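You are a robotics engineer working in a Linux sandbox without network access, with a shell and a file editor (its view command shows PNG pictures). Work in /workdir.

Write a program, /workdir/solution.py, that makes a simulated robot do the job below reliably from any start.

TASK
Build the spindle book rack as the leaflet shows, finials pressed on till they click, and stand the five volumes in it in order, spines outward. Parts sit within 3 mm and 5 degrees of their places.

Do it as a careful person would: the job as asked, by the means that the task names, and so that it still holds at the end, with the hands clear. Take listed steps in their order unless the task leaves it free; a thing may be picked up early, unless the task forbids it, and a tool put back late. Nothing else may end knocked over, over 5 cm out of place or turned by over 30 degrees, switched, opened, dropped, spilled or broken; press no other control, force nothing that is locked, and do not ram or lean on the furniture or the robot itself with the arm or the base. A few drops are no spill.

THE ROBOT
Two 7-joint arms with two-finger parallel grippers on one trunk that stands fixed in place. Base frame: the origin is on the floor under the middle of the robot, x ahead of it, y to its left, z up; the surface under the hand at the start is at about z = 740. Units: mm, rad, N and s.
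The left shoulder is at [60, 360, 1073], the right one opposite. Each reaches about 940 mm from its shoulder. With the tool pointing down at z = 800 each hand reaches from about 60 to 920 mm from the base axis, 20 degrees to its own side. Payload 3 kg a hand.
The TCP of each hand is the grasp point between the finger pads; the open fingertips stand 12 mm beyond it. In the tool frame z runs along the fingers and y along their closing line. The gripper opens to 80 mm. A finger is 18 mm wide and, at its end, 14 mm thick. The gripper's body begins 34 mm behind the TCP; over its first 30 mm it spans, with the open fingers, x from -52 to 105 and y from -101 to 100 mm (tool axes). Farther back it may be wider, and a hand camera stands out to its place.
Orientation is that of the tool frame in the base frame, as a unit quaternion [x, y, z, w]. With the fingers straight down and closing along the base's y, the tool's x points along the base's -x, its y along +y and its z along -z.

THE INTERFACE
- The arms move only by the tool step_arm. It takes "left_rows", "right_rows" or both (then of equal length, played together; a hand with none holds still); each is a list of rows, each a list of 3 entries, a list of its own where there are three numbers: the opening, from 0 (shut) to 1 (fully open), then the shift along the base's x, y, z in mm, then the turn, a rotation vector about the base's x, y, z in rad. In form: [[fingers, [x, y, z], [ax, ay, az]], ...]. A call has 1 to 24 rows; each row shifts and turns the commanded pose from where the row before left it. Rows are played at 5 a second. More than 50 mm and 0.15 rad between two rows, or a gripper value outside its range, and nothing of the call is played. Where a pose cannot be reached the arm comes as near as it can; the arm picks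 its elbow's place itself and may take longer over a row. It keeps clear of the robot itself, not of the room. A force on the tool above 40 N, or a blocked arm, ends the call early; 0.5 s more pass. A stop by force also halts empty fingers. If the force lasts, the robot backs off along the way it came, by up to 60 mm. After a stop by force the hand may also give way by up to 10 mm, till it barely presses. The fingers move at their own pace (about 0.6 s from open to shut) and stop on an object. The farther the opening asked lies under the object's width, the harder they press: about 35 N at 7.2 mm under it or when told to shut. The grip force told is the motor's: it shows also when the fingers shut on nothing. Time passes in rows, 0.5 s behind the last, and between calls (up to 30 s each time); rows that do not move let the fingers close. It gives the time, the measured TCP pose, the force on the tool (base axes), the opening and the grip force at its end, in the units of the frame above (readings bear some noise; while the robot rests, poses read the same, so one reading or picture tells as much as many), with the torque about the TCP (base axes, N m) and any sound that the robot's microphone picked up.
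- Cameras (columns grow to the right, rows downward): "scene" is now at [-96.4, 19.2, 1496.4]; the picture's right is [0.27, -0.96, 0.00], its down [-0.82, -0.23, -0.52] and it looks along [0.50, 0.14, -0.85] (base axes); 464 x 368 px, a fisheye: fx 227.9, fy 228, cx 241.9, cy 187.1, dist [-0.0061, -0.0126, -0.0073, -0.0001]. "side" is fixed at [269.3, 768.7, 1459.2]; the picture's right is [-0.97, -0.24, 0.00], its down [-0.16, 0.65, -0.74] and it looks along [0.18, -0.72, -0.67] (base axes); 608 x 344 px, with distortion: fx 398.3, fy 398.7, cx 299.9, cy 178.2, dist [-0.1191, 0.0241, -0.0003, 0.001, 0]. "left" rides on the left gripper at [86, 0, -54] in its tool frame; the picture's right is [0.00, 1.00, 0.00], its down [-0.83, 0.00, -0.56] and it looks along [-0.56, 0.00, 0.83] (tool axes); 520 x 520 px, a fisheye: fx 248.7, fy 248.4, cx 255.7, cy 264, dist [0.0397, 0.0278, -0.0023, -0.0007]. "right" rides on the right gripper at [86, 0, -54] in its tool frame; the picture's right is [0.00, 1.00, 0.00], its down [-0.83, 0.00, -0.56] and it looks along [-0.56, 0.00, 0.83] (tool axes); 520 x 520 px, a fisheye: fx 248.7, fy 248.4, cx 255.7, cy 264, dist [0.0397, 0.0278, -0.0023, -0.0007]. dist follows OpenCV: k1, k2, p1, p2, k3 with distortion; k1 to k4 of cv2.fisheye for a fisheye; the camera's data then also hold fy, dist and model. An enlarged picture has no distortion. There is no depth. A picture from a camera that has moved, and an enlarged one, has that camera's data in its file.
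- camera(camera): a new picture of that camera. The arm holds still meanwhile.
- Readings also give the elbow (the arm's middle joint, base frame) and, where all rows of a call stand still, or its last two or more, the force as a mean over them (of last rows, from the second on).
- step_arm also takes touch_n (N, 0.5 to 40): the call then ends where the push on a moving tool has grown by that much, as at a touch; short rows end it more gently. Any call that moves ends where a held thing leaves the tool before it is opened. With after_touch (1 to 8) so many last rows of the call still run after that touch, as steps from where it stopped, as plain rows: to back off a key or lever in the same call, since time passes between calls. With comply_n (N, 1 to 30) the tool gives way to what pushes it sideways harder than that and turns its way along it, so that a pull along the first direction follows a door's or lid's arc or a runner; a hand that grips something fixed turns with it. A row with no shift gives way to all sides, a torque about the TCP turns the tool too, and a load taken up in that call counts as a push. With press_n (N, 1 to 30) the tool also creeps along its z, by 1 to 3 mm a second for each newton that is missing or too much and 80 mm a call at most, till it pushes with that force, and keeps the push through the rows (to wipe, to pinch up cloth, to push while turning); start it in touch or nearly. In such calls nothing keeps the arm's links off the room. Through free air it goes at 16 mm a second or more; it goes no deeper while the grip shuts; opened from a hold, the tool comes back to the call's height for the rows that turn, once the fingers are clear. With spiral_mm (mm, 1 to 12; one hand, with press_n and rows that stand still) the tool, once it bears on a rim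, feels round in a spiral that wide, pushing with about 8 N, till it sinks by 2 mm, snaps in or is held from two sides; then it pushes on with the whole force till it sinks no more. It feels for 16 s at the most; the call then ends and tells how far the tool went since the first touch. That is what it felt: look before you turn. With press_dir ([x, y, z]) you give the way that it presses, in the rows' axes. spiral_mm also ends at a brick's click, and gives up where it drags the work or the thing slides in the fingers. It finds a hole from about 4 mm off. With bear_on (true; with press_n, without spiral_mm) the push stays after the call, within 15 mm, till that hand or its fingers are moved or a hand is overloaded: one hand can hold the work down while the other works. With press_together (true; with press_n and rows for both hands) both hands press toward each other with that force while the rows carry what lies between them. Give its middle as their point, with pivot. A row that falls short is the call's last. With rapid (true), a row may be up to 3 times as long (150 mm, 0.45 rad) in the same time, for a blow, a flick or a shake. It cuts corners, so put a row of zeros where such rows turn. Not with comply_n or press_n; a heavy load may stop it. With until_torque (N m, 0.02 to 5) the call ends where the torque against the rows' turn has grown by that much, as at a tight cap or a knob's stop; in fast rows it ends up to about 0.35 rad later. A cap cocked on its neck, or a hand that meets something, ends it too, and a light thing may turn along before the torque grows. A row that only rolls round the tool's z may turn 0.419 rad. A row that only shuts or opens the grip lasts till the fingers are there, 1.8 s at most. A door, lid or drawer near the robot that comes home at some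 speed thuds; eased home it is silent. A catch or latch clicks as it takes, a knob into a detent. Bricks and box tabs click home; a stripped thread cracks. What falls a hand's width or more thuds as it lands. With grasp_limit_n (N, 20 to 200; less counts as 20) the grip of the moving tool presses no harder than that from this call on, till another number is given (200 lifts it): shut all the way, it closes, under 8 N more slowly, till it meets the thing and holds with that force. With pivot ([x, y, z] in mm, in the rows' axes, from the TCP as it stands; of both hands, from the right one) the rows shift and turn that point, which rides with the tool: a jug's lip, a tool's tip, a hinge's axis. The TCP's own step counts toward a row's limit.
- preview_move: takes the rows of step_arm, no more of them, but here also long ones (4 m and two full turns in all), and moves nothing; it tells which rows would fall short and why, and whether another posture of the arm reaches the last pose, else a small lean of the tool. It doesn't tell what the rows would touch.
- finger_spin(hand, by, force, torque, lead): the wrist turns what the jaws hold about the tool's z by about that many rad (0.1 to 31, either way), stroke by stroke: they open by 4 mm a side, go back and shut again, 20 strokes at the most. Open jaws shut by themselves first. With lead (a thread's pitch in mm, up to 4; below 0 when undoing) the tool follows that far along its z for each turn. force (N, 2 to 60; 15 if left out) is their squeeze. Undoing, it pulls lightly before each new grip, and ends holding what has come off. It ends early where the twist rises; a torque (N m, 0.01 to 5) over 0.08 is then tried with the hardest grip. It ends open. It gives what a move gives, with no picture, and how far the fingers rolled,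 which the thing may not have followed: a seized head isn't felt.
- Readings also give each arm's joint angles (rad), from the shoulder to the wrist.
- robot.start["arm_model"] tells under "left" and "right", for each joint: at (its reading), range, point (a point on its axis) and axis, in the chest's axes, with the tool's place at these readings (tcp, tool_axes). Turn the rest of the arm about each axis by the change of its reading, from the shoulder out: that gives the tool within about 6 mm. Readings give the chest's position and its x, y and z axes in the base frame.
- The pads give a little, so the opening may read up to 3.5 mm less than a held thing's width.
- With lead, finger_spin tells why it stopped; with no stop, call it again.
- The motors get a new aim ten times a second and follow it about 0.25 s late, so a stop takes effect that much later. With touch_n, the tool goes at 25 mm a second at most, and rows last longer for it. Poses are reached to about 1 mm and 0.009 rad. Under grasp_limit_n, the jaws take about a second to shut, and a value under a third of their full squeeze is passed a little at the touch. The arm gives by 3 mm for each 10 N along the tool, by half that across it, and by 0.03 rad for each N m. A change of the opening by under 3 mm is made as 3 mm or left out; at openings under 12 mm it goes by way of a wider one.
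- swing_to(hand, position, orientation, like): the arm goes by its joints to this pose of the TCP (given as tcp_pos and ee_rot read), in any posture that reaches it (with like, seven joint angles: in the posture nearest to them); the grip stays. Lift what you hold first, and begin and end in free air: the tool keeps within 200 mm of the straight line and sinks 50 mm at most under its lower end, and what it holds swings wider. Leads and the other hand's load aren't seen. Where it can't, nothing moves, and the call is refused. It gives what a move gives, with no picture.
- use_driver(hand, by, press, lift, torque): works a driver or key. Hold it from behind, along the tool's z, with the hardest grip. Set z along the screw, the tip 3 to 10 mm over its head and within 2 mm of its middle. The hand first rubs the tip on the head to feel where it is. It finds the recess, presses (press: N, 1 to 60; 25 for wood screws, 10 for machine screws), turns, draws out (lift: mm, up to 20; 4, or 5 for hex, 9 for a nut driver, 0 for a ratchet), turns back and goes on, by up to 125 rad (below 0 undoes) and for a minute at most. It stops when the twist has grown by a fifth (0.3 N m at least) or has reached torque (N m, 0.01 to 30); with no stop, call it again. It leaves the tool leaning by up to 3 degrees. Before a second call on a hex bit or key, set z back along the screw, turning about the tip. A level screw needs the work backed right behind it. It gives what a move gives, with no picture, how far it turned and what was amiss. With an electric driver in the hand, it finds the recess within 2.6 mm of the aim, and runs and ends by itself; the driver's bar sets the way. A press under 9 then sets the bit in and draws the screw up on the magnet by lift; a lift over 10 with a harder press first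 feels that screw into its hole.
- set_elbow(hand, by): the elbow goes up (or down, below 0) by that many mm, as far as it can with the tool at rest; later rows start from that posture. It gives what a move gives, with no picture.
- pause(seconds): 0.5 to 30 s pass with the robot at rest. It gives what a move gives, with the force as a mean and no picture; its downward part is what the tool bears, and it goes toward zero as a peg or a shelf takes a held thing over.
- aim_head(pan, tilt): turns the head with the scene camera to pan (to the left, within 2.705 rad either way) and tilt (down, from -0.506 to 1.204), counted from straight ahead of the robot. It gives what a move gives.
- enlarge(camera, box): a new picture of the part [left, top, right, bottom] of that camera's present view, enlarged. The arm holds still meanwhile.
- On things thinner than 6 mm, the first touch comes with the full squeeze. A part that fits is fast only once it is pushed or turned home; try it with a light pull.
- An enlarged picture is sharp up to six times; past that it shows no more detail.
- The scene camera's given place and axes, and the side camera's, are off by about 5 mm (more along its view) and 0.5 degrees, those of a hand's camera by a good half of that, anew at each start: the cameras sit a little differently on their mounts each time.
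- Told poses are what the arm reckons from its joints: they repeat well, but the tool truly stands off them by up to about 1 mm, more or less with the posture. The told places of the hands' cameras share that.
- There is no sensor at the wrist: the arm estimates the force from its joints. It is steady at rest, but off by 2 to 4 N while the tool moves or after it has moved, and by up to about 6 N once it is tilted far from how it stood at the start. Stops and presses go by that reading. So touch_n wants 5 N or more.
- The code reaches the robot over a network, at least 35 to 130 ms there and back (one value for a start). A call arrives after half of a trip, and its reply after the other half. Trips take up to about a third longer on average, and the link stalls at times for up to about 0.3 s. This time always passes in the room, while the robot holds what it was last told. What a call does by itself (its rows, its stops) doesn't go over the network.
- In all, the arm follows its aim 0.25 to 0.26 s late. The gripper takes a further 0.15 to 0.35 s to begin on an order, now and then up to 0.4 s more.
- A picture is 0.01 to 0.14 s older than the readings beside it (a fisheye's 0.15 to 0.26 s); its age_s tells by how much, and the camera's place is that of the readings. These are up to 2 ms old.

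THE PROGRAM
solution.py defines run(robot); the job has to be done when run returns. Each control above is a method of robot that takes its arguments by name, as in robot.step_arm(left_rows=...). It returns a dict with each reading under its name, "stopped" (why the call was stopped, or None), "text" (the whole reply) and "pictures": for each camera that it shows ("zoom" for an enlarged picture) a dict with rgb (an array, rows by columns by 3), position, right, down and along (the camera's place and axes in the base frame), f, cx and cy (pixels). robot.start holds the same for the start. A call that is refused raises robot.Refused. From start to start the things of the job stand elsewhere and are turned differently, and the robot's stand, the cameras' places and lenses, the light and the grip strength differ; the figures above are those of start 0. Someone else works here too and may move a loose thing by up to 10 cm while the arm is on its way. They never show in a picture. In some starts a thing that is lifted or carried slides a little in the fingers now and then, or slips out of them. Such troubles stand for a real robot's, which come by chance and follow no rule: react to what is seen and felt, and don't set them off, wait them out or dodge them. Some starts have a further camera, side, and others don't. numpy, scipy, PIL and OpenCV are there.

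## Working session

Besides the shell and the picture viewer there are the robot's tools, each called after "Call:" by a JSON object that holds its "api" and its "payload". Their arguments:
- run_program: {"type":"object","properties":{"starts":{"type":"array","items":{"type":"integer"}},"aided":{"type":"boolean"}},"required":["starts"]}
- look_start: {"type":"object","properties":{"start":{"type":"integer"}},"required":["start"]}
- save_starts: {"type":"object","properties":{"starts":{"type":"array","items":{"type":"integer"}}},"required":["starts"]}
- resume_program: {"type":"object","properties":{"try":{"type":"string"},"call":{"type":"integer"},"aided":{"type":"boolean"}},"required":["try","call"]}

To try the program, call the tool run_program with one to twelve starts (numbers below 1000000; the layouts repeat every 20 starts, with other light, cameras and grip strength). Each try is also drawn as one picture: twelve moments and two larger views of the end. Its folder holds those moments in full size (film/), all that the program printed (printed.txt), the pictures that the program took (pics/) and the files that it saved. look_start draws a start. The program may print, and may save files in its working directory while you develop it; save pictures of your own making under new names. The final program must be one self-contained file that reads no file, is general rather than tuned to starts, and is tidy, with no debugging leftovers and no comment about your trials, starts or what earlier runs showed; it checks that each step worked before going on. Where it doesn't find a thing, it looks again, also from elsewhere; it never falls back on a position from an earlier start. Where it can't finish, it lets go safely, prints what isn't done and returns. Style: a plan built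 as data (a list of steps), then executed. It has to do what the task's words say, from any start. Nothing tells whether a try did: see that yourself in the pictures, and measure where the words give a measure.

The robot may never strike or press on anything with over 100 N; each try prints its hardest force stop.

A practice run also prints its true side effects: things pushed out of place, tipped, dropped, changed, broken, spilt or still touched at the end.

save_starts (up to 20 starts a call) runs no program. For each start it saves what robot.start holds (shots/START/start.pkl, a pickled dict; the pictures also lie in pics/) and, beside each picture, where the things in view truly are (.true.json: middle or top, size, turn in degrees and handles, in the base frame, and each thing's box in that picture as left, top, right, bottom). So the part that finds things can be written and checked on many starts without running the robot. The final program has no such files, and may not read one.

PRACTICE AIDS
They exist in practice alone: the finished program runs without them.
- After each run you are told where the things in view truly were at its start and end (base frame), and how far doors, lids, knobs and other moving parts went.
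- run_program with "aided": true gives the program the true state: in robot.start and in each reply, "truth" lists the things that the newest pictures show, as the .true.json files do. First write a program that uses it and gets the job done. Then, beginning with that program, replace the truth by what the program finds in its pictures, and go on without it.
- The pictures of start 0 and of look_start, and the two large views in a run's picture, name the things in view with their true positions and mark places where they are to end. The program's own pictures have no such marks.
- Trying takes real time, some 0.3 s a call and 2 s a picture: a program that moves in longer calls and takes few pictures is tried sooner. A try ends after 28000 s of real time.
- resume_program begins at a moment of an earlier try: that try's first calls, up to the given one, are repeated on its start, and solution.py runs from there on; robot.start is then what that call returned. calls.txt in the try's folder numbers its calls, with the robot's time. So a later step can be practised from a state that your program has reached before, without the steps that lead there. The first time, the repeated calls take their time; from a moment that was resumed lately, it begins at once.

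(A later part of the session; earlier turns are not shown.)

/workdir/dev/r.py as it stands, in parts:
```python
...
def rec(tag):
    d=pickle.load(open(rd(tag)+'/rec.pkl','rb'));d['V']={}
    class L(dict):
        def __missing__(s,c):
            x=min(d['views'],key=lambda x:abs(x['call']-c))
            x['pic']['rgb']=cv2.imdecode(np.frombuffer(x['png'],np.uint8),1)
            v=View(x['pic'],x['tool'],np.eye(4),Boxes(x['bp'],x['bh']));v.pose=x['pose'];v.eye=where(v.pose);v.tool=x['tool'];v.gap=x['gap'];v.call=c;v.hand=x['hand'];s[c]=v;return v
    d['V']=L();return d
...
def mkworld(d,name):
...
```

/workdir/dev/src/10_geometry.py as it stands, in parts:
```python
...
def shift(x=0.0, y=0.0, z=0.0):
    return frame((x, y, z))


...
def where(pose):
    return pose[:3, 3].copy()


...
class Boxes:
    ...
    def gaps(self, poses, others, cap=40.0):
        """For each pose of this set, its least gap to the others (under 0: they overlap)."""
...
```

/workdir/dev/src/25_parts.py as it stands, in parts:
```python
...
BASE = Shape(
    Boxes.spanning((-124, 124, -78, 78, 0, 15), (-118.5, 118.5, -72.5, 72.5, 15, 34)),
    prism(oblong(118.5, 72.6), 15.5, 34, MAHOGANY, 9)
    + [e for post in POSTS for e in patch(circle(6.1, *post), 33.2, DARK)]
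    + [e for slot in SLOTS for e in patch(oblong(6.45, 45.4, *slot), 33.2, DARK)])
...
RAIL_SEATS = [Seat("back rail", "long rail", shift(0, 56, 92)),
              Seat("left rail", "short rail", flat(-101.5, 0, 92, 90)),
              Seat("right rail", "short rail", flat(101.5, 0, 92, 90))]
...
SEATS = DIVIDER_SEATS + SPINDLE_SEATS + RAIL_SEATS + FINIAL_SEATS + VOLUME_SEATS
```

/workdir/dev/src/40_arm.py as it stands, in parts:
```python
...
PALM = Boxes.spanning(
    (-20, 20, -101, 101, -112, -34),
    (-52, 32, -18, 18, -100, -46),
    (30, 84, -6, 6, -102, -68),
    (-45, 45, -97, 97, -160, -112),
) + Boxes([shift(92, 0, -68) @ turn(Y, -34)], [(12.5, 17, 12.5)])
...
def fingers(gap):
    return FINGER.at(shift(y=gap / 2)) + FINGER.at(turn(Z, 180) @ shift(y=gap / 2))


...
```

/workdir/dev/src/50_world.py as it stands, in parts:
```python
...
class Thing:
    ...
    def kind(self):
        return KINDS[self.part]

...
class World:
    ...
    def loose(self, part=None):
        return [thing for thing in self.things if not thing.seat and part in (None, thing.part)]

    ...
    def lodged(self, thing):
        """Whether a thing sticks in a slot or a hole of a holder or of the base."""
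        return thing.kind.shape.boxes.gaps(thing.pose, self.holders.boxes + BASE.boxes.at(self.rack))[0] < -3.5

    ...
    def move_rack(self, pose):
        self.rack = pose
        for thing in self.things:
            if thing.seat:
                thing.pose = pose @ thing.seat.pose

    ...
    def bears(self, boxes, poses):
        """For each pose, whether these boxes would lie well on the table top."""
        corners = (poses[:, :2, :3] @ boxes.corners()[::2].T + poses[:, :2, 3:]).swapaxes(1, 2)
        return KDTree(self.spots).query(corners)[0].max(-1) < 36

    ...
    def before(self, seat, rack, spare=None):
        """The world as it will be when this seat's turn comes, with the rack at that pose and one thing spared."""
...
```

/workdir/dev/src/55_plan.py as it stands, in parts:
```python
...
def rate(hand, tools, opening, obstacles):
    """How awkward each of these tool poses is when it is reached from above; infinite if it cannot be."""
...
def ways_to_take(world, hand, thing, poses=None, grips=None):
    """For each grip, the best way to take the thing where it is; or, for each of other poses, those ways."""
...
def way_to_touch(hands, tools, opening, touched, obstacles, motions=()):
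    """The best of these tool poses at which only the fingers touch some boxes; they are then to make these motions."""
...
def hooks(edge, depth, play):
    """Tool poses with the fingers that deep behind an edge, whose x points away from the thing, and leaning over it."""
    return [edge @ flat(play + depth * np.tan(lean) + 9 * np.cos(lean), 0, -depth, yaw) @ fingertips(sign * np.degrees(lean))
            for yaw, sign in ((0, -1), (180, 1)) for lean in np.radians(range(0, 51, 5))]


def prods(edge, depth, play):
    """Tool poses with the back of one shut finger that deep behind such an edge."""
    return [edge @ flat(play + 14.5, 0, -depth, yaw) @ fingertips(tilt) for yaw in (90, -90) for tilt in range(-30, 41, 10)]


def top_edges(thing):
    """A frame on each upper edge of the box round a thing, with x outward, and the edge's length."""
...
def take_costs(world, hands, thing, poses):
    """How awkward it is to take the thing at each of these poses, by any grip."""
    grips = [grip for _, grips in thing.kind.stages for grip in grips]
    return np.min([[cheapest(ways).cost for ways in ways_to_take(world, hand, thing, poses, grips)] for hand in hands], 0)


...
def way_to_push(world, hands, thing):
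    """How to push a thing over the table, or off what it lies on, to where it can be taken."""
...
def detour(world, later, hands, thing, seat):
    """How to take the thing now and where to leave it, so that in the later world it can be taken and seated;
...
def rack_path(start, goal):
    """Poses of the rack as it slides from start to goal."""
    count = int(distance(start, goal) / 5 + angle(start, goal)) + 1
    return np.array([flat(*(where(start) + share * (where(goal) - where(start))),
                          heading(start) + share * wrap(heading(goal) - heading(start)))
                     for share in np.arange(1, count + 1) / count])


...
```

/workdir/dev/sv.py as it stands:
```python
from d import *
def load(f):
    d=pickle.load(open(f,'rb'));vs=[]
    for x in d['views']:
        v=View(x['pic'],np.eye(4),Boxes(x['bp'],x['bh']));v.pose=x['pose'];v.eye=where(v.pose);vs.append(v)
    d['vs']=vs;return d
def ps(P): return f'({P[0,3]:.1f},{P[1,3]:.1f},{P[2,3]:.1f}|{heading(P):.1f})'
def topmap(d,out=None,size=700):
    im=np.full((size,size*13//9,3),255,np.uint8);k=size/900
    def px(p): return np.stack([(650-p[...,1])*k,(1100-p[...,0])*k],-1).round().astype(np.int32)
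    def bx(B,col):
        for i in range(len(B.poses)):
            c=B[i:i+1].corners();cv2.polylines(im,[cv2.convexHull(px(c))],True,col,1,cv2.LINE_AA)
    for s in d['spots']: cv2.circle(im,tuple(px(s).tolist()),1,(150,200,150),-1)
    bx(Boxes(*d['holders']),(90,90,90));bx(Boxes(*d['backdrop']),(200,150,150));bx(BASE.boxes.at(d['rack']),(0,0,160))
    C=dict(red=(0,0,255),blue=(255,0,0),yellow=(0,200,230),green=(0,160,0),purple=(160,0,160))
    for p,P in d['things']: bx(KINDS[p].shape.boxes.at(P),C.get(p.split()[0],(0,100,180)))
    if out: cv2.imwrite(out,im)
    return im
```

```bash
cd /workdir && cat dev/src/52_survey.py; sed -n 1,122p dev/src/32_fit.py | grep -n "^def \|^class \|\"\"\"" | head -50; cat dev/f.sh
```

```text
# ---------------------------------------------------------------- finding things

HALF_TURNS = (np.eye(4), shift(0, -16) @ turn(Z, 180), turn(Z, 180))  # the base looks much alike after these
WHOLE_TABLE = np.array([(200, -700), (950, 620)])


def around(pose, reach):
    return where(pose)[:2] + np.array([[-reach], [reach]])


def find_rack(world, views, region, doubt=1.0):
    """The rack, as far as it is built, in that region; doubt is how far the cameras' places may be off."""
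    shape = world.rack_shape()
    spread = (3 * doubt, 3 * doubt, doubt, 0, 0, 1.5)
    poses = [match.pose @ turned for match in scan(shape, views, *region, count=3) for turned in HALF_TURNS]
    poses += [] if world.rack is None else [world.rack]
    found = best(fit(shape, pose, views, spread, world.screens(rack=False)) for pose in poses)
    return Match(flat(*where(found.pose)[:2], TABLE, heading(found.pose)), found.support)


def calibrate_camera(hand, rack, base_views, finger_views):
    """Finds where the hand's camera truly sits, from how it shows the finger pads, and the base as the wrist rolls."""
    mount = hand.mount

    def pads(error):
        return [(view, PADS[side], inverse(error @ mount) @ shift(y=side * gap / 2), Boxes())
                for view, gap in finger_views for side in (-1, 1)]

    def staging(unknowns):
        change, base = nudge(unknowns[:6]) @ error, rack @ flat(*unknowns[6:])
        return pads(change) + [(view, BASE, inverse(view.tool @ change @ mount) @ base, view.blinds) for view in base_views]

    error = shift(*adjust(lambda unknowns: pads(shift(*unknowns)), np.full(3, 3.5))[0])
    base_views[0].set_mount(error @ mount)
    rack = best(fit(BASE, rack @ turned, base_views[:1], (5, 5, 1.5, 0, 0, 1.5)) for turned in HALF_TURNS).pose
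    for doubt in (1.0, 0.4):
        unknowns, support = adjust(staging, doubt * np.r_[[0.7] * 3, [0.006] * 3, 1.5, 1.5, 0.7, 0.4])
        error, rack = nudge(unknowns[:6]) @ error, rack @ flat(*unknowns[6:])
    hand.mount = error @ mount
    return Match(flat(*where(rack)[:2], TABLE, heading(rack)), support)


def find_backdrop(world, views):
    """The leaflet behind the rack and the wall behind the leaflet."""
    x, y, _ = where(world.rack)
    leaflet = best(fit(LEAFLET, shift(x + dx, y + dy, TABLE), views[:2], (12, 12, 0, 0, 0, 1), world.screens())
                   for dx in range(70, 260, 30) for dy in range(-120, 121, 30))
    leaflet = fit(LEAFLET, leaflet.pose, views, (4, 4, 0.5, 0, 0, 1), world.screens())
    if leaflet.support < SEEN:
        raise Trouble("the leaflet is not to be seen")
    wall = fit(WALL, leaflet.pose, views, (1.5, 0, 0, 0, 0, 0), world.screens())
    world.leaflet, world.backdrop = leaflet.pose, LEAFLET.boxes.at(leaflet.pose) + WALL.boxes.at(wall.pose)


def find_holder(world, views, name):
    """Adds a holder to the world, and gives the poses of the parts in it."""
    holder, part, places = HOLDERS[name]
    shape = sum((part.at(place) for place in places), holder)
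    found = best(fit(shape, match.pose, views, (3, 3, 0, 0, 0, 2), world.screens())
                 for match in scan(shape, views, *WHOLE_TABLE, 360 if name == "volume" else 180, 3))
    if found.support < 0.4:
        raise Trouble(f"the {name}s are not to be seen")
    world.holders += holder.at(found.pose)
    world.places[name] = [found.pose @ place for place in places]
    return world.places[name]


def tint(views, points, screens):
    """The redness and yellowness at each of the points, by the views that show it; not a number if none does."""
    shown = np.array([view.shows(points, screens) for view in views])[..., None]
    total = (shown * [view.colour(points)[:, 1:] for view in views]).sum(0)
    return total / np.where(shown.any(0), shown.sum(0), np.nan)


def name_volumes(world, views, poses, table):
    """Tells the volumes at these poses apart by the colours of their covers."""
    screens = sum((BOOK.cores.at(pose) for pose in poses), world.screens())
    cover = np.array([(x, y, z) for x in (-12, 12) for y in range(-40, 41, 20) for z in range(90, 136, 15)]
                     + [(x, -50, z) for x in (-8, 8) for z in range(90, 136, 15)])
    hues = unit(np.array([np.nanmedian(tint(views, apply(pose, cover), screens), 0) for pose in poses]) - table + (0.07, 0.15))
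    likeness = hues @ np.array(list(COVERS.values()))[:, 1:].T
    order = max(itertools.permutations(COVERS), key=lambda order: sum(
        likeness[k, list(COVERS).index(colour)] for k, colour in enumerate(order)))
    return [Thing(colour + " volume", pose) for colour, pose in zip(order, poses)]


def seam(pose, views, screens):
    """How plainly the fine line shows that parts the lap of a short rail at this pose from its body."""
    points = apply(pose, [[(x, y, 14) for y in range(-6, 7)] for x in np.arange(43.5, 50.6, 0.25)])
    profiles = [view.colour(points)[..., 0].mean(1) for view in views if view.shows(points[::7, ::4], screens).all()]
    return sum(max(0.0, (np.minimum(p[:-16], p[16:]) - p[8:-8]).max()) for p in profiles) / max(len(profiles), 1)


def match_resting(shape, pose, views, screens):
    """The best fit of a shape that rests about there. A lying finial may point any way."""
    middle = shift(*shape.boxes.at(pose).middle())
    rests = [turn(Z, yaw) @ inverse(middle) @ pose for yaw in range(0, 360, 30 if shape is FINIAL and pose[2, 2] < 0.7 else 360)]
    spread = (3, 3, 0, 0, 0, 10) if shape is FINIAL else (3, 3, 0.5 * views[0].enlarged, 0, 0, 2)
    return best(Match(match.pose @ rest, match.support)
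                for rest in rests for match in [fit(shape.at(rest), middle, views, spread, screens)])


def match_short_rail(pose, views, screens):
    """The best fit of a short rail that lies about there, one way round or the other."""
    found = [match_resting(SHORT_RAIL, pose @ turn(Z, yaw), views, screens) for yaw in (0, 180)]
    return max(found, key=lambda match: match.support + 3 * seam(match.pose, views, screens))


def match_finial(pose, views, screens):
    """The best fit of a finial that lies within a finger's width of there."""
    region = around(shift(*FINIAL.boxes.at(pose).middle()), 14)
    found = scan(FINIAL.at(ON_ITS_SIDE), views, *region, count=2, foot=pose[2, 3] - ON_ITS_SIDE[2, 3], cell=1.5)
    return best(match_resting(FINIAL, start, views, screens) for start in [pose] + [match.pose @ ON_ITS_SIDE for match in found])


def match_fallen(shape, pose, views, screens, doubt=1.0):
    """The best fit of a shape that lies about like that, be it level or not."""
    middle = shift(*shape.boxes.middle())
    spread = np.multiply(doubt, (4, 4, 4, 6, 6, 0 if shape.turned else 6))
    found = fit(shape.at(inverse(middle)), pose @ middle, views, spread, screens)
    return Match(found.pose @ inverse(middle), found.support)


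def levelled(shape, pose):
    """The pose of a flat-sided shape, set squarely on the table if it is nearly so."""
    up = max(np.r_[pose[:3, :3].T, -pose[:3, :3].T], key=lambda axis: axis[2])
    middle = shift(*apply(pose, shape.boxes.middle()))
    level = middle @ frame(rotation=spin(np.cross(up, Z))) @ inverse(middle) @ pose
    height = shape.boxes.lowest(level) - TABLE
    return shift(z=-height) @ level if up[2] > 0.993 and abs(height) < 3 and not shape.turned else pose


def find_leaning(world, views, thing):
    """Takes note if a thing that stands in a holder was knocked askew there."""
    shape, screens = thing.kind.shape, world.screens(thing)
    steady = fit(shape, thing.pose, views, (1, 1, 1, 0.5, 0.5, 0.5), screens)
    askew = best(fit(shape, thing.pose @ turn(Y, lean), views, (2, 2, 1, 2, 5, 2), screens) for lean in (0, -12, 12))
    if askew.support > max(SEEN, steady.support + 0.15):
        thing.pose = askew.pose


def find_fallen(world, views, kind, region):
    """The likeliest ways in which a part of this kind lies in the region, on whatever there is and however it leans."""
    shape, starts = kind.shape, []
    for lean, roll, level in itertools.product(kind.leans, kind.rolls, (0, 8, 16, 25, 34, 48, 62, 78, 94)):
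        rest = turn(Y, lean) @ turn(X, roll) @ shift(*-shape.boxes.middle())
        rest = shift(z=-shape.boxes.lowest(rest)) @ rest
        starts += [Match(match.pose @ rest, match.support)
                   for match in scan(shape.at(rest), views, *region, 360 if lean or roll else kind.period, 4, TABLE + level)
                   if world.holds_up(shape.boxes, match.pose @ rest, 8)]
    matches = [match_fallen(shape, start.pose, views, world.screens()) for start in ranked(starts)[:40]]
    found = []
    for match in ranked(matches):
        if world.holds_up(shape.boxes, match.pose, 5) and all(distance(match.pose, other.pose) > 12 for other in found):
            found.append(match)
    return found


def find_loose(world, views, part):
    """Looks for the missing parts of this kind on the free table."""
    kind = KINDS[part]
    found = []
    for match in scan(kind.shape.at(kind.rest), views, *WHOLE_TABLE, 360 if kind.shape is FINIAL else 180, world.missing(part) + 5):
        if match.support > 0.25 and kind.shape.boxes.gaps(match.pose @ kind.rest, world.obstacles())[0] > -6:
            close = match_resting(kind.shape, match.pose @ kind.rest, views, world.screens())
            found.append(Match(close.pose, (2 * close.support + match.support) / 3))
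    for match in ranked(found):
        if match.support > SEEN and world.missing(part) and kind.shape.boxes.gaps(match.pose, world.obstacles())[0] > -4:
            world.add(part, match.pose)


def find_missing(world, views):
    """Looks for the parts that are not accounted for, in the holders and on the table."""
    for part, kind in KINDS.items():
        for place in world.places.get(part.split()[-1], ()):
            if world.missing(part) and all(distance(thing.pose, place) > 10 for thing in world.things):
                found = match_resting(kind.shape, place, views, world.screens())
                if found.support > SEEN:
                    world.add(part, found.pose)
        if world.missing(part):
            find_loose(world, views, part)


def table_tint(world, views):
    """The table's own redness and yellowness, as it shows before the rack."""
    points = where(world.rack) + [(x, y, 0) for x in range(-220, -90, 12) for y in range(-300, 100, 12)]
    return np.nanmedian(tint(views, points, world.screens()), 0)


def find_spots(world, views, table):
    """A grid of places where the table top goes on for a good way all round."""
    grid = np.moveaxis(np.mgrid[200:950:15, -700:400:15], 0, -1).astype(float)
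    points = np.c_[grid.reshape(-1, 2), np.full(grid[..., 0].size, TABLE)]
    wooden = tint(views, points, world.screens())[:, 1] > table[1] - 0.07
    top = (wooden | (world.obstacles().distances(points).min(1) < 20)).reshape(grid.shape[:2]).astype(np.uint8)
    top = cv2.erode(cv2.morphologyEx(top, cv2.MORPH_CLOSE, np.ones((3, 3))), np.ones((7, 7)), borderValue=0)
    world.spots = grid[::2, ::2][top[::2, ::2] > 0]


1:def edge_steps(view, spots, normals, contrasts, reach, keep=6):
2:    """The strongest steps in colour across each edge: how far out they lie (pixels) and their weights."""
20:def gather(staging, guess, spread):
21:    """For every edge that shows: how the unknowns move it, the steps found near it, and how big a mm is there."""
43:def adjust(staging, spread):
44:    """The unknowns that best lay the staged shapes' edges on the pictures, and the share of the edges that are then
46:    spread tells how far each unknown is likely to lie from 0."""
87:class Match:
88:    """A pose for a shape, and the share of its edges that the pictures bear out."""
93:def best(matches):
97:def ranked(matches):
101:def fit(shape, pose, views, spread, screens=Boxes()):
102:    """Moves a shape onto what the views show. spread holds its doubt: mm along, and degrees about, its own axes."""
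115:def refit(shape, pose, views, spread, starts, screens=Boxes()):
116:    """Fits a shape that is most likely still at this pose, but may have moved: about as far as one of the starts."""
f () 
{ 
    awk -v a="$2" -v b="$3" '{if(match($0,/[#@][0-9]+/)){n=substr($0,RSTART+1,RLENGTH-1)+0}} n>=a&&n<=b' runs/$1/log.txt | grep -vE 'lift_elbow|swing_back|watch_rack|-> True  $' | sed 's/; the commanded.*//; s/stopped in row/row/; s/, /,/g' | cut -c1-${4:-130}
}
```

```bash
cd /workdir && . dev/f.sh; f 056_start315 1 436 170 | grep -v "step_arm\|pause" | grep -i "step\|!!\|DROP\|roomy\|rack\|draw" | head -40
```

```text
 nd_rack @7 s0.94 d[-0.4,-1.3,-0.3] r[0.0,0.0,0.4]
 ackdrop @42 s0.93 d[-4.6,-1.4,0.0] r[0.0,0.0,0.3]
 #143 roomy_pose
 #143 draw_rack (699.8,169.4,740.0|-89.7)
   re_rack @153 s0.86 d[1.1,0.0,0.2] r[0.0,0.0,-0.0] T[0.2,1.6,-0.2] y-0 t0
   re_rack @162 s0.89 d[1.0,-5.4,-0.0] r[0.0,0.0,0.0] T[-0.1,0.9,0.0] y-0 t0
 #162 roomy_pose
   re_rack @177 s0.87 d[-0.1,0.0,0.6] r[0.0,0.0,-0.1] T[-0.1,0.9,-0.6] y-0 t0
  re_rack @182 s0.85 d[-0.8,0.1,0.3] r[0.0,0.0,0.1] T[-0.3,0.0,-0.3] y-0 t0
  re_rack @185 s0.85 d[0.1,-0.1,0.3] r[0.0,0.0,-0.0] T[-0.2,0.1,-0.3] y-0 t0
  re_rack @191 s0.76 d[0.0,-0.1,0.3] r[0.0,0.0,-0.0] T[-0.0,0.1,-0.3] y-0 t0
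   re_rack @206 s0.84 d[0.6,0.0,0.5] r[0.0,0.0,0.0] T[-0.1,0.7,-0.5] y-0 t0
  re_rack @211 s0.79 d[-0.6,-0.1,0.6] r[0.0,0.0,0.0] T[0.1,0.1,-0.6] y-0 t0
  re_rack @214 s0.83 d[0.1,-0.1,0.5] r[0.0,0.0,-0.0] T[0.2,0.2,-0.5] y-0 t0
  re_rack @220 s0.76 d[0.1,-0.0,0.6] r[0.0,0.0,0.1] T[0.2,0.4,-0.6] y-0 t0
   re_rack @224 s0.73 d[-0.1,-0.6,0.5] r[0.0,0.0,-0.1] T[0.8,0.3,-0.5] y-0 t0
   re_rack @226 s0.71 d[-0.4,0.4,0.4] r[0.0,0.0,-0.0] T[0.3,-0.1,-0.4] y-0 t0
   re_rack @231 s0.69 d[0.3,0.1,0.2] r[0.0,0.0,0.1] T[0.2,0.2,-0.2] y-0 t0
   re_rack @246 s0.78 d[1.0,-0.2,0.3] r[0.0,0.0,0.1] T[0.4,1.1,-0.3] y-0 t0
  re_rack @251 s0.72 d[-0.6,0.2,0.5] r[0.0,0.0,-0.1] T[0.2,0.5,-0.5] y-0 t0
  re_rack @254 s0.75 d[-0.2,0.4,0.2] r[0.0,0.0,-0.1] T[-0.2,0.4,-0.2] y-0 t0
  re_rack @264 s0.69 d[-0.0,-0.6,0.5] r[0.0,0.0,0.1] T[0.4,0.4,-0.5] y-0 t0
   re_rack @283 s0.72 d[0.5,0.1,-0.5] r[0.0,0.0,-0.3] T[0.3,0.8,0.5] y0 t0
  re_rack @288 s0.80 d[-0.8,0.4,-0.3] r[0.0,0.0,0.0] T[-0.1,0.0,0.3] y0 t0
  re_rack @291 s0.80 d[-0.2,0.1,-0.4] r[0.0,0.0,-0.1] T[-0.3,-0.2,0.4] y0 t0
  re_rack @301 s0.73 d[0.1,-0.5,-0.4] r[0.0,0.0,0.2] T[0.4,-0.2,0.4] y-0 t0
   re_rack @321 s0.75 d[0.8,1.2,-0.4] r[0.0,0.0,0.1] T[-0.8,0.6,0.4] y-0 t0
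  re_rack @326 s0.84 d[0.1,-0.6,0.2] r[0.0,0.0,0.1] T[-0.3,0.8,-0.2] y-0 t0
  re_rack @329 s0.77 d[-0.1,0.4,0.0] r[0.0,0.0,-0.4] T[-0.0,0.3,-0.0] y0 t0
  re_rack @332 s0.74 d[0.2,-0.1,0.0] r[0.0,0.0,0.2] T[-0.3,0.7,-0.0] y-0 t0
  re_rack @338 s0.70 d[-0.3,0.1,0.5] r[0.0,0.0,0.1] T[-0.5,0.5,-0.5] y-0 t0
   re_rack @358 s0.72 d[-0.4,0.4,-0.5] r[0.0,0.0,-0.2] T[-1.0,0.1,0.5] y0 t0
  re_rack @363 s0.76 d[-0.1,-0.7,-0.4] r[0.0,0.0,-0.0] T[-0.3,-0.0,0.4] y0 t0
  re_rack @366 s0.71 d[0.1,-0.0,-0.4] r[0.0,0.0,-0.1] T[-0.4,-0.0,0.4] y0 t0
  re_rack @372 s0.67 d[-0.4,-0.0,-0.2] r[0.0,0.0,0.1] T[-0.3,-0.3,0.2] y0 t0
   re_rack @387 s0.73 d[-0.0,-0.9,-0.7] r[0.0,0.0,-0.1] T[0.7,-0.3,0.7] y0 t0
  re_rack @392 s0.79 d[0.1,-0.1,-0.3] r[0.0,0.0,0.2] T[0.5,-0.3,0.3] y0 t0
  re_rack @395 s0.78 d[0.3,-0.2,-0.1] r[0.0,0.0,0.0] T[0.7,-0.1,0.1] y0 t0
  re_rack @398 s0.77 d[-0.1,0.0,-0.1] r[0.0,0.0,-0.0] T[0.7,-0.2,0.1] y0 t0
  re_rack @404 s0.75 d[-0.2,0.3,-0.4] r[0.0,0.0,-0.1] T[0.6,-0.3,0.4] y0 t0
```

```bash
cd /workdir && . dev/f.sh; f 056_start315 135 170 170; f 056_start315 425 440 170; cat dev/r.py | head -80; grep -h DROPPED runs/056_start*/log.txt | cut -c1-200 | head -60
```

```text
 #143 roomy_pose
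  -> (699.8,169.4,740.0|-89.7)  (5s)
 #143 detour long rail(812.6,186.7,740.0|90.4) back rail
  -> (NOWAY,NOWAY)  
 #143 detour long rail(812.6,186.7,740.0|90.4) back rail
  -> (NOWAY,NOWAY)  
 #143 draw_rack (699.8,169.4,740.0|-89.7)
   re_rack @153 s0.86 d[1.1,0.0,0.2] r[0.0,0.0,-0.0] T[0.2,1.6,-0.2] y-0 t0
   #159 OFF left d[4.9,-0.9,2.7] r[-0.1,0.5,0.1] q [0.12,0.99,0.19,1.36,-0.27,0.73,0.41] plan [0.26,0.98,-0.0,1.35,-0.03,0.72,0.29] time_s: 238.3 left_tcp_pos: [779.5,169
   re_rack @162 s0.89 d[1.0,-5.4,-0.0] r[0.0,0.0,0.0] T[-0.1,0.9,0.0] y-0 t0
   -> False  
 #162 roomy_pose
  -> (697.1,169.1,740.0|-89.7)  (5s)
 #162 detour long rail(812.6,186.7,740.0|90.4) back rail
  -> (NOWAY,NOWAY)  
 #162 detour long rail(812.6,186.7,740.0|90.4) back rail
  -> (NOWAY,NOWAY)  
#162 install divider 1
 #162 grasp divider(693.9,6.4,746.0|90.4) Way[left c4.6 [694.0,6.0,811.0] yaw0 lean[0.0,0.0] rel0.0]
  resting @168 s0.84 d[-0.2,0.3,0.7] r[0.0,0.0,0.5]
  -> None gap11.6 
  load @426 s0.59 d[0.0,0.0,-0.0] r[-0.0,0.0,-0.0] T[-0.1,-0.3,0.9] y-30 t0
  re_rack @426 s0.69 d[0.0,-0.2,-0.0] r[0.0,0.0,-0.0] T[0.2,0.4,0.0] y0 t0
 #426 insert right Way[right c2.0 [640.0,69.0,848.0] yaw30 lean[0.0,-15.0] rel1]
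  -> True F[1.0,1.0,0.9] gap7.3 
 #430 inspect right front right spindle
  re_rack @432 s0.65 d[0.1,0.0,-0.2] r[0.0,0.0,0.1] T[0.4,0.3,0.2] y-0 t0
  inspect @432 s0.50 d[-0.1,0.1,-0.1] r[0.0,0.1,0.0] T[0.2,-0.1,0.2] y-0 t0
  -> (-0.1,0.1,-0.1|0.0)  
#432 install back rail
 #432 detour long rail(812.6,186.7,740.0|90.4) back rail
  -> (NOWAY,NOWAY)  
 !! the long rail cannot be got at
#432 recover 0
#434 install back rail
 #434 detour long rail(812.6,186.7,740.0|90.4) back rail
  -> (NOWAY,NOWAY)  
 !! the long rail cannot be got at
#434 recover 1
#436 install back rail
 #436 detour long rail(812.6,186.7,740.0|90.4) back rail
  -> (NOWAY,NOWAY)  
 !! the long rail cannot be got at
#436 recover 2
#438 install back rail
 #438 detour long rail(812.6,186.7,740.0|90.4) back rail
  -> (NOWAY,NOWAY)  
 !! the long rail cannot be got at
#438 recover 3
#440 install back rail
 #440 detour long rail(812.6,186.7,740.0|90.4) back rail
  -> (NOWAY,NOWAY)  
 !! the long rail cannot be got at
#440 recover 4
from sv import *
import os
def rd(tag):
    g=sorted(glob.glob(f'/workdir/runs/{tag}*'));return g[-1]
def rec(tag):
    d=pickle.load(open(rd(tag)+'/rec.pkl','rb'));d['V']={}
    class L(dict):
        def __missing__(s,c):
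            x=min(d['views'],key=lambda x:abs(x['call']-c))
            x['pic']['rgb']=cv2.imdecode(np.frombuffer(x['png'],np.uint8),1)
            v=View(x['pic'],x['tool'],np.eye(4),Boxes(x['bp'],x['bh']));v.pose=x['pose'];v.eye=where(v.pose);v.tool=x['tool'];v.gap=x['gap'];v.call=c;v.hand=x['hand'];s[c]=v;return v
    d['V']=L();return d
def overlay(d,c,gain=1.4,dots=True):
    im=np.clip(d['V'][c].lens['rgb'][:,:,::-1]*float(gain),0,255).astype(np.uint8).copy();k=0
    for call,who,s,pts,known in d['fits']:
        if call==c:
            col=[(0,255,0),(255,0,255),(0,255,255)][k%3];k+=1
            if dots:
                for p,kn in zip(pts,known): cv2.circle(im,tuple((p*8).round().astype(int).tolist()),8,col if kn else(255,255,0),-1,cv2.LINE_AA,3)
            cv2.putText(im,f'{who} {s:.2f}',(4,16+16*k),0,.5,col)
    cv2.putText(im,f'#{c}',(4,16),0,.55,(255,255,255),2);return im
def mkworld(d,name):
    s=[s for n,s in d['states'] if n==name][-1] if isinstance(name,str) else d['states'][name][1]
    class R:start=d['start']
    W=World();hands=[Hand(R,'right'),Hand(R,'left')]
    W.rack=s['rack'];W.leaflet=s['leaflet'];W.spots=s['spots'];W.backdrop=Boxes(*s['backdrop']);W.__dict__.update(s['extra'])
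    W.holders=Shape(Boxes(*s['holders'][0]),s['hedges'],cores=Boxes(*s['holders'][1]))
    W.things=[Thing(p,P,None if k is None else SEATS[k]) for p,P,k in s['things']]
    for h,x in zip(hands,s['hands']): h.mount=x.get('mount',h.mount)
    return W,hands
def wmap(W,size=500): return topmap(dict(spots=W.spots,holders=(W.holders.boxes.poses,W.holders.boxes.halves),backdrop=(W.backdrop.poses,W.backdrop.halves),rack=W.rack,things=[(t.part,t.pose) for t in W.things]),size=size)
if __name__=='__main__':
    ims=[]
    for a in sys.argv[1:]:
        if '_' in a: d=rec(a)
        elif a.startswith('map'): ims.append(cv2.resize(wmap(mkworld(d,int(a[3:] or -1))[0],720),(520,360),interpolation=cv2.INTER_AREA))
        elif a.endswith('n'): ims.append(overlay(d,int(a[:-1]),dots=False))
        else: ims.append(overlay(d,int(a)))
    mont(ims,'/workdir/tmp/o.png',min(len(ims),3))
```

```bash
cd /workdir && dev/py dev/r.py 056_start315 map0 map-1 && cat dev/t_drop.py dev/t_stress.py dev/t_go.py dev/build.sh
```

```text
# dev: lets parts go on their way, to see how they land
DROP={}
def dropper(job):
    _play=Hand.play
    def play(h,poses,**o):
        if h.load and DROP.get('at') is not None and len(poses)>8 and not o and sys._getframe(1).f_code.co_name=='move':
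            k=max(3,int(DROP.pop('at')*len(poses)));k0=max(0,k-20)
            if k0:_play(h,poses[:k0])
            rows=h.rows(poses[k0:k+2]);R=rows[h.name+'_rows']
            for r in R[max(0,k-k0-2):]:r[0]=min(1,(h.width+5)/80)
            P=h.load.kind.shape.boxes.at(poses[k-1]@h.held).middle();h.read(h.robot.step_arm(**rows));h.opening=0;h.play([h.pose]);h.robot.pause(seconds=1.5)
            T=h.robot.camera(camera='scene').get('truth') or [];ts=[t for t in T if t['name']==h.load.part]
            t=min(ts,key=lambda t:length(np.subtract(t['centre'],P)[:2])) if ts else None
            log('DROPPED',h.load.part,'row',k,'of',len(poses),'over',P.round(),'' if t is None else f"NEAR {t['centre']} t{t['tilt']} {t['foot_top_z']}");return 'dropped'
        return _play(h,poses,**o)
    Hand.play=play
ODDS={'divider':.25,'spindle':.2,'long rail':.5,'short rail':.35,'finial':.08,'volume':.15}
def run(robot):
    job=begin(robot);dropper(job);rng=np.random.default_rng(int(abs(robot.start['pictures']['scene']['rgb'][::40,::40].sum())))
    steps=[('survey',Job.survey),('room',Job.make_room)]+[(s.name,Job.install,s) for s in SEATS]+[('withdraw',Job.withdraw)]
    try:
        for name,*f in steps:
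            if name==globals().get('UNTIL'):break
            if globals().get('FROM') and name!=FROM and not STATES: continue
            DROP.clear()
            if len(f)>1 and rng.random()<ODDS.get(f[1].part,ODDS['volume']):DROP['at']=rng.random()
            mark(job,name);job.attempt(*f)
    except Exception: log(traceback.format_exc());print(name,traceback.format_exc().split('\n')[-2][-70:])
    finish(job);verdict(job)

def run(robot):
    job=begin(robot);t=time.time()
    steps=[('survey',Job.survey),('room',Job.make_room)]+[(s.name,Job.install,s) for s in SEATS]+[('withdraw',Job.withdraw)]
    try:
        for name,*f in steps:
            if name==globals().get('UNTIL'):break
            if globals().get('FROM') and name!=FROM and not STATES: continue
            mark(job,name);job.attempt(*f)
    except Exception: log(traceback.format_exc());print(name,traceback.format_exc().split('\n')[-2][-70:])
    finish(job);verdict(job)
#!/bin/bash
# build.sh [tail files]: sources + optional dev tail -> solution.py
cd /workdir; cat dev/src/*.py "$@" > solution.py; python3 -m py_compile solution.py && wc -l solution.py
```

View /workdir/tmp/o.png

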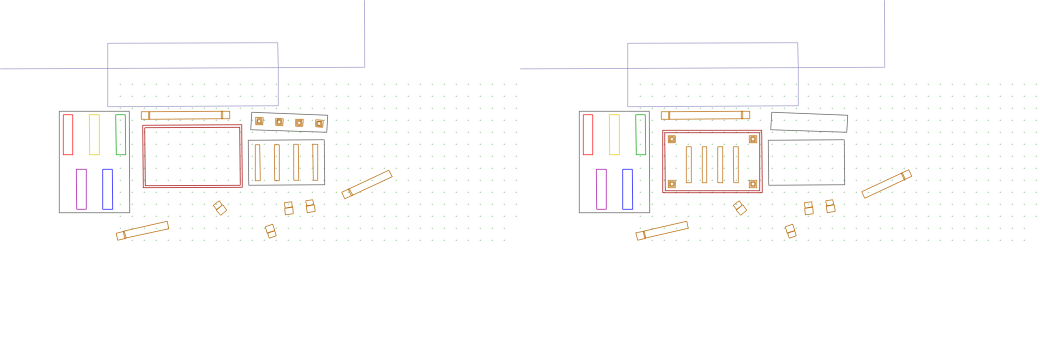

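```bash
cd /workdir && ls runs | tail -15; ls runs/056_start315; grep -h DROPPED runs/056_start*/*.txt | cut -c1-200 | head -60
```

```text
053_start266
054_start266
055_start266
056_start300
056_start301
056_start303
056_start304
056_start305
056_start307
056_start308
056_start310
056_start313
056_start315
056_start317
056_start319
calls.txt
film
film.png
log.txt
pics
printed.txt
rec.pkl
solution.py
```

```bash
cd /workdir && dev/build.sh && cat > tmp/a.py <<'E'
from r import *
d=rec('056_start315')
for name in ('room','divider 1','back rail'):
    W,hands=mkworld(d,name)
    t=W.loose('long rail')[0]
    print(name,where(W.rack).round(1),where(t.pose).round(1),'leaflet',where(W.leaflet).round(1))
    print(' take',take_costs(W,hands,t,[t.pose]),'push',way_to_push(W,hands,t).cost,'lodged',W.lodged(t))
    for h in hands:
        ws=ways_to_take(W,h,t,grips=t.kind.stages[0][1]);print('  ',h.name,[(round(w.cost,1),where(w.grip.pose).round(0)) for w in ws if w.cost<np.inf])
    for dx in (0,-10,-20,-30,-40,-60,-80,-100):
        pose=shift(dx)@W.rack
        L=W.before(RAIL_SEATS[0],pose,t)
        N=W.before(SEATS[0],pose,t)
        print('  ',dx,'later take',take_costs(L,hands,t,[t.pose]),'now take',take_costs(N,hands,t,[t.pose]),'push now',way_to_push(N,hands,t).cost,'detour',detour(N,L,hands,t,RAIL_SEATS[0])[0].cost)
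E
dev/py tmp/a.py
```

```text
2280 solution.py
room [709.8 169.5 740. ] [812.6 186.7 740. ] leaflet [835.2 168.1 740. ]
 take [inf] push inf lodged False
   right []
   left []
   0 later take [inf] now take [inf] push now inf detour inf
   -10 later take [inf] now take [inf] push now inf detour inf
   -20 later take [inf] now take [inf] push now inf detour inf
   -30 later take [inf] now take [inf] push now inf detour inf
   -40 later take [inf] now take [inf] push now inf detour inf
   -60 later take [inf] now take [inf] push now inf detour inf
   -80 later take [inf] now take [inf] push now inf detour inf
   -100 later take [inf] now take [inf] push now inf detour inf
divider 1 [697.1 169.1 740. ] [812.6 186.7 740. ] leaflet [835.2 168.1 740. ]
 take [inf] push inf lodged False
   right []
   left []
   0 later take [inf] now take [inf] push now inf detour inf
   -10 later take [inf] now take [inf] push now inf detour inf
   -20 later take [inf] now take [inf] push now inf detour inf
   -30 later take [inf] now take [inf] push now inf detour inf
   -40 later take [inf] now take [inf] push now inf detour inf
   -60 later take [inf] now take [inf] push now inf detour inf
   -80 later take [inf] now take [inf] push now inf detour inf
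   -100 later take [inf] now take [inf] push now inf detour inf
back rail [696.6 169.7 739.8] [812.6 186.7 740. ] leaflet [835.2 168.1 740. ]
 take [inf] push inf lodged False
   right []
   left []
   0 later take [inf] now take [inf] push now inf detour inf
   -10 later take [inf] now take [inf] push now inf detour inf
   -20 later take [inf] now take [inf] push now inf detour inf
   -30 later take [inf] now take [inf] push now inf detour inf
   -40 later take [inf] now take [inf] push now inf detour inf
   -60 later take [inf] now take [inf] push now inf detour inf
   -80 later take [inf] now take [inf] push now inf detour inf
   -100 later take [inf] now take [inf] push now inf detour inf
```

```bash
cd /workdir && for r in $(ls runs | awk -F'start' '{if ($2%20==15) print}' | tail -6); do echo == $r; grep -a "long rail" runs/$r/log.txt | head -5 | cut -c1-170; grep -a "^ *#.* push\|off:" runs/$r/log.txt | head -3 | cut -c1-170; done; cat > tmp/a.py <<'E'
from r import *
d=rec('056_start315')
W,hands=mkworld(d,'room')
t=W.loose('long rail')[0]
W.move_rack(shift(-100)@W.rack)
boxes, obstacles = t.kind.shape.boxes, W.obstacles(t)
print('gap',boxes.gaps(t.pose, obstacles))
for edge,span in top_edges(t):
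    print(where(edge).round(1),edge[:3,0].round(2),span)
    goals = np.array([shift(*-far * edge[:3, 0]) @ t.pose for far in range(10, 230, 10)])
    print('  gaps',boxes.gaps(goals, obstacles).round(0))
    print('  take',take_costs(W,hands,t,goals).round(1), W.bears(boxes,goals).astype(int))
    for depth,play in ((10, 3), (6, 1.5), (3, 0)):
        for nm,tools,op in (('hook',hooks(edge, depth, play), float(np.clip(span - 40, 0, 80))), ('prod',prods(edge, depth, play), 0)):
            tools=np.array(tools)
            print('   ',depth,nm,(PALM+fingers(op)).gaps(tools,obstacles).round(1).max(),[way_to_touch([h],tools,op,t.boxes,obstacles).cost for h in hands])
E
dev/py tmp/a.py
```

```text
== 010_start35
== 040_start115
 #82 detour long rail(810.1,187.7,740.0|90.3) back rail
 #125 detour long rail(810.1,187.7,740.0|90.3) back rail
 #144 slide long rail(810.1,187.7,740.0|90.3) Way[left c6.1 [806.0, 188.0, 768.0] yaw0 lean[0.0, -20.0] rel0.0]
  !! the long rail is not where it was
 !! the long rail is not where it was
== 041_start135
 #78 detour long rail(809.5,187.7,740.0|90.4) back rail
 #118 detour long rail(809.5,187.7,740.0|90.4) back rail
 #139 push long rail(809.5,187.7,740.0|90.4) Way[left c33.2 [819.0, 188.0, 766.0] yaw-180 lean[0.0, 45.0] rel0.0]
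 #152 detour long rail(728.2,185.7,741.3|96.9) back rail
 #410 grasp long rail(728.2,185.7,741.3|96.9) Way[left c5.6 [728.0, 186.0, 756.0] yaw-83 lean[0.0, 0.0] rel0.0]
 #139 push long rail(809.5,187.7,740.0|90.4) Way[left c33.2 [819.0, 188.0, 766.0] yaw-180 lean[0.0, 45.0] rel0.0]
 #543 push_on right Way[right c4.3 [622.0, 267.0, 867.0] yaw46 lean[-0.0, -39.0] rel0]
 #587 push_on left Way[left c4.7 [632.0, 73.0, 866.0] yaw-120 lean[-0.0, -45.0] rel0]
== 044_start215
 #79 detour long rail(810.5,187.4,740.0|90.5) back rail
 #120 detour long rail(810.5,187.4,740.0|90.5) back rail
 #141 push long rail(810.5,187.4,740.0|90.5) Way[left c32.7 [820.0, 188.0, 766.0] yaw-180 lean[0.0, 45.0] rel0.0]
  !! the long rail is not where it was
 !! the long rail is not where it was
 #141 push long rail(810.5,187.4,740.0|90.5) Way[left c32.7 [820.0, 188.0, 766.0] yaw-180 lean[0.0, 45.0] rel0.0]
== 046_start215
 #79 detour long rail(810.5,187.1,740.0|90.4) back rail
 #79 detour long rail(810.5,187.1,740.0|90.4) back rail
 #94 detour long rail(810.5,187.1,740.0|90.4) back rail
 #142 detour long rail(810.5,187.1,740.0|90.4) back rail
 #163 push long rail(810.5,187.1,740.0|90.4) Way[left c29.6 [821.0, 187.0, 766.0] yaw0 lean[-0.0, -40.0] rel0.0]
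 #163 push long rail(810.5,187.1,740.0|90.4) Way[left c29.6 [821.0, 187.0, 766.0] yaw0 lean[-0.0, -40.0] rel0.0]
 #620 push_on right Way[right c4.5 [563.0, 267.0, 866.0] yaw45 lean[0.0, -39.0] rel0]
 #667 push_on left Way[left c4.9 [571.0, 74.0, 865.0] yaw-120 lean[0.0, -45.0] rel0]
== 056_start315
 #143 detour long rail(812.6,186.7,740.0|90.4) back rail
 #143 detour long rail(812.6,186.7,740.0|90.4) back rail
 #162 detour long rail(812.6,186.7,740.0|90.4) back rail
 #162 detour long rail(812.6,186.7,740.0|90.4) back rail
 #432 detour long rail(812.6,186.7,740.0|90.4) back rail
gap [13.23]
[811.8 297.2 754. ] [-0.01  1.    0.  ] 18.0
  gaps [ 13.  13.  13.  13.   4.  -6.  -7.  -8. -14. -14. -14. -14. -14. -14. -14. -14. -14. -14. -14. -14. -14. -14.]
  take [inf inf inf inf inf inf inf inf inf inf inf inf inf inf inf inf inf inf inf inf inf inf] [1 1 1 1 1 1 1 1 1 1 1 1 1 1 1 1 1 1 1 1 1 1]
    10 hook -67.2 [np.float64(inf), np.float64(inf)]
    10 prod -22.4 [np.float64(inf), np.float64(inf)]
    6 hook -66.5 [np.float64(inf), np.float64(inf)]
    6 prod -22.4 [np.float64(inf), np.float64(inf)]
    3 hook -65.9 [np.float64(inf), np.float64(inf)]
    3 prod -22.4 [np.float64(inf), np.float64(inf)]
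[803.6 186.6 754. ] [-1.   -0.01  0.  ] 220.99999999999997
  gaps [  3.  -7. -16. -19. -21. -23. -25. -26. -28. -30. -26. -16. -14. -14. -14. -14. -14. -14. -14. -14. -14. -14.]
  take [inf inf inf inf inf inf inf inf inf inf inf inf inf inf inf inf inf inf inf inf inf inf] [1 1 1 1 1 1 1 1 1 1 0 0 0 0 0 0 0 0 0 0 0 0]
    10 hook 3.5 [np.float64(inf), np.float64(5.833705049672805)]
    10 prod -41.5 [np.float64(inf), np.float64(inf)]
    6 hook 2.8 [np.float64(inf), np.float64(6.503536336611991)]
    6 prod -42.2 [np.float64(inf), np.float64(inf)]
    3 hook 1.9 [np.float64(inf), np.float64(inf)]
    3 prod -43.1 [np.float64(inf), np.float64(inf)]
[813.4  76.2 754. ] [ 0.01 -1.    0.  ] 18.0
  gaps [ 13.  10.  -0.  -7.  -7. -12. -14. -14. -14. -14. -14. -14. -14. -14. -14. -14. -14. -14. -14. -14. -14. -14.]
  take [inf inf inf inf inf inf inf inf inf inf inf inf inf inf inf inf inf inf inf inf inf inf] [1 1 1 1 1 1 1 1 0 0 0 0 0 0 0 0 0 0 0 0 0 0]
    10 hook -67.9 [np.float64(inf), np.float64(inf)]
    10 prod -11.5 [np.float64(inf), np.float64(inf)]
    6 hook -67.1 [np.float64(inf), np.float64(inf)]
    6 prod -11.5 [np.float64(inf), np.float64(inf)]
    3 hook -66.5 [np.float64(inf), np.float64(inf)]
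    3 prod -11.5 [np.float64(inf), np.float64(inf)]
[821.6 186.8 754. ] [1.   0.01 0.  ] 221.0
  gaps [ 23.  30.  30.  30.  30.  30.  30.  30.  26.  16.   6.  -4. -14. -14. -14. -14. -14. -14. -14. -14. -14. -14.]
  take [inf inf inf inf inf inf inf 2.4 7.  inf inf inf inf inf inf inf inf inf inf inf inf inf] [1 1 1 1 1 1 1 1 1 1 1 1 1 1 1 1 1 1 1 1 1 1]
    10 hook -8.3 [np.float64(inf), np.float64(inf)]
    10 prod -93.6 [np.float64(inf), np.float64(inf)]
    6 hook -2.6 [np.float64(inf), np.float64(inf)]
    6 prod -91.3 [np.float64(inf), np.float64(inf)]
    3 hook 3.0 [np.float64(inf), np.float64(19.217808792086224)]
    3 prod -89.3 [np.float64(inf), np.float64(inf)]grep: runs/010_start35/log.txt: No such file or directory
grep: runs/010_start35/log.txt: No such file or directory
```

```bash
cd /workdir && cat > tmp/a.py <<'E'
from r import *
for tag in ('056_start315','046_start215'):
    d=rec(tag)
    W,hands=mkworld(d,'room')
    t=W.loose('long rail')[0]
    print(tag,where(W.rack).round(1),where(t.pose).round(1),where(W.leaflet).round(1), [where(x.pose).round(0) for x in W.loose('finial')+W.loose('short rail')])
    for dx in (-100,-110,-120,-140,-160,-180,-2000):
        N=W.before(SEATS[0],shift(dx)@W.rack,t)
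        w=way_to_push(N,hands,t)
        print('  ',dx,'push',w.cost, None if w.target is None else where(w.target).round(), BASE.boxes.gaps(rack_path(W.rack,shift(dx)@W.rack),W.holders.boxes+W.backdrop).min())
W,hands=mkworld(rec('056_start315'),'room')
t=W.loose('long rail')[0]
W.move_rack(shift(-2000)@W.rack)
edge=list(top_edges(t))[3][0]
tools=np.array(hooks(edge,3,0))
obstacles=W.obstacles(t)
for far in (0,22,45,67,90):
    print(far,rate(hands[1],shift(-far)@tools,80,obstacles).round(1))
    print('   ',(PALM+fingers(80)).gaps(shift(-far)@tools,obstacles).round(0))
E
dev/py tmp/a.py
```

```text
056_start315 [709.8 169.5 740. ] [812.6 186.7 740. ] [835.2 168.1 740. ] [array([594., -69., 749.]), array([592., 110., 749.]), array([ 600., -122.,  749.]), array([509., -31., 749.]), array([524., 294., 740.]), array([ 639., -267.,  740.])]
   -100 push inf [723. 186. 740.] 16.279309239180932
   -110 push inf [723. 186. 740.] 16.279416020512727
   -120 push inf [723. 186. 740.] 16.27950571683145
   -140 push inf [723. 186. 740.] 16.2796479937508
   -160 push inf [723. 186. 740.] 16.27975577929577
   -180 push inf [723. 186. 740.] 16.279840259858034
   -2000 push inf [723. 186. 740.] 16.28047291603879
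046_start215 [708.2 169.9 740. ] [810.5 187.1 740. ] [833.9 168.4 739.7] [array([593., -69., 749.]), array([591., 111., 749.]), array([507., -30., 749.]), array([ 598., -122.,  749.]), array([522., 295., 740.]), array([ 639., -267.,  740.])]
   -100 push inf None 16.359639667111068
   -110 push inf [721. 186. 740.] 16.359723576019817
   -120 push inf [721. 186. 740.] 16.35979405950313
   -140 push inf [721. 186. 740.] 16.359905860890493
   -160 push inf [721. 186. 740.] 16.359990558911207
   -180 push inf [721. 186. 740.] 16.360056943846374
   -2000 push 29.528258603140355 [721. 186. 740.] 16.360554085891962
0 [ inf  inf  inf  inf  inf  inf  inf  inf  inf  inf  inf  inf  inf  inf  inf  inf  inf  inf  inf  inf  9.2 11.4]
    [-33. -28. -21. -15.  -8.  -1.  -0.   1.   1.   2.   3. -61. -56. -64. -55. -44. -34. -24. -14.  -4.   2.   3.]
22 [inf inf inf 3.3 2.1 2.3 2.6 2.2 2.5 inf inf inf inf inf inf inf inf inf 4.4 3.7 5.4 9.3]
    [-12.  -6.   0.   7.  13.  20.  22.  22.  23.  24.  25. -63. -54. -44. -34. -23. -12.  -2.   7.  17.  24.  25.]
45 [2.  1.9 1.9 1.9 1.9 1.9 2.  2.1 2.9 inf inf inf inf inf inf inf 3.4 3.1 3.3 4.1 6.5 inf]
    [ 11.  17.  23.  29.  36.  40.  40.  40.  40.  40.  40. -41. -32. -22. -11.  -0.  11.  20.  30.  40.  40.  40.]
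67 [1.8 1.8 1.8 1.8 1.9 1.9 1.9 2.3 3.3 inf inf inf inf inf 3.5 3.3 3.2 3.1 3.5 4.6 7.8 inf]
    [ 32.  38.  40.  40.  40.  40.  40.  40.  40.  40.  40. -19. -10.  -0.  10.  22.  32.  40.  40.  40.  40.  40.]
90 [1.8 1.8 1.8 1.8 1.8 1.8 1.9 2.6 4.  inf inf 7.1 3.4 3.3 3.3 3.2 3.1 3.1 3.8 5.5 inf inf]
    [40. 40. 40. 40. 40. 40. 40. 40. 40. 40. 40.  3. 13. 23. 33. 40. 40. 40. 40. 40. 40. 40.]
```

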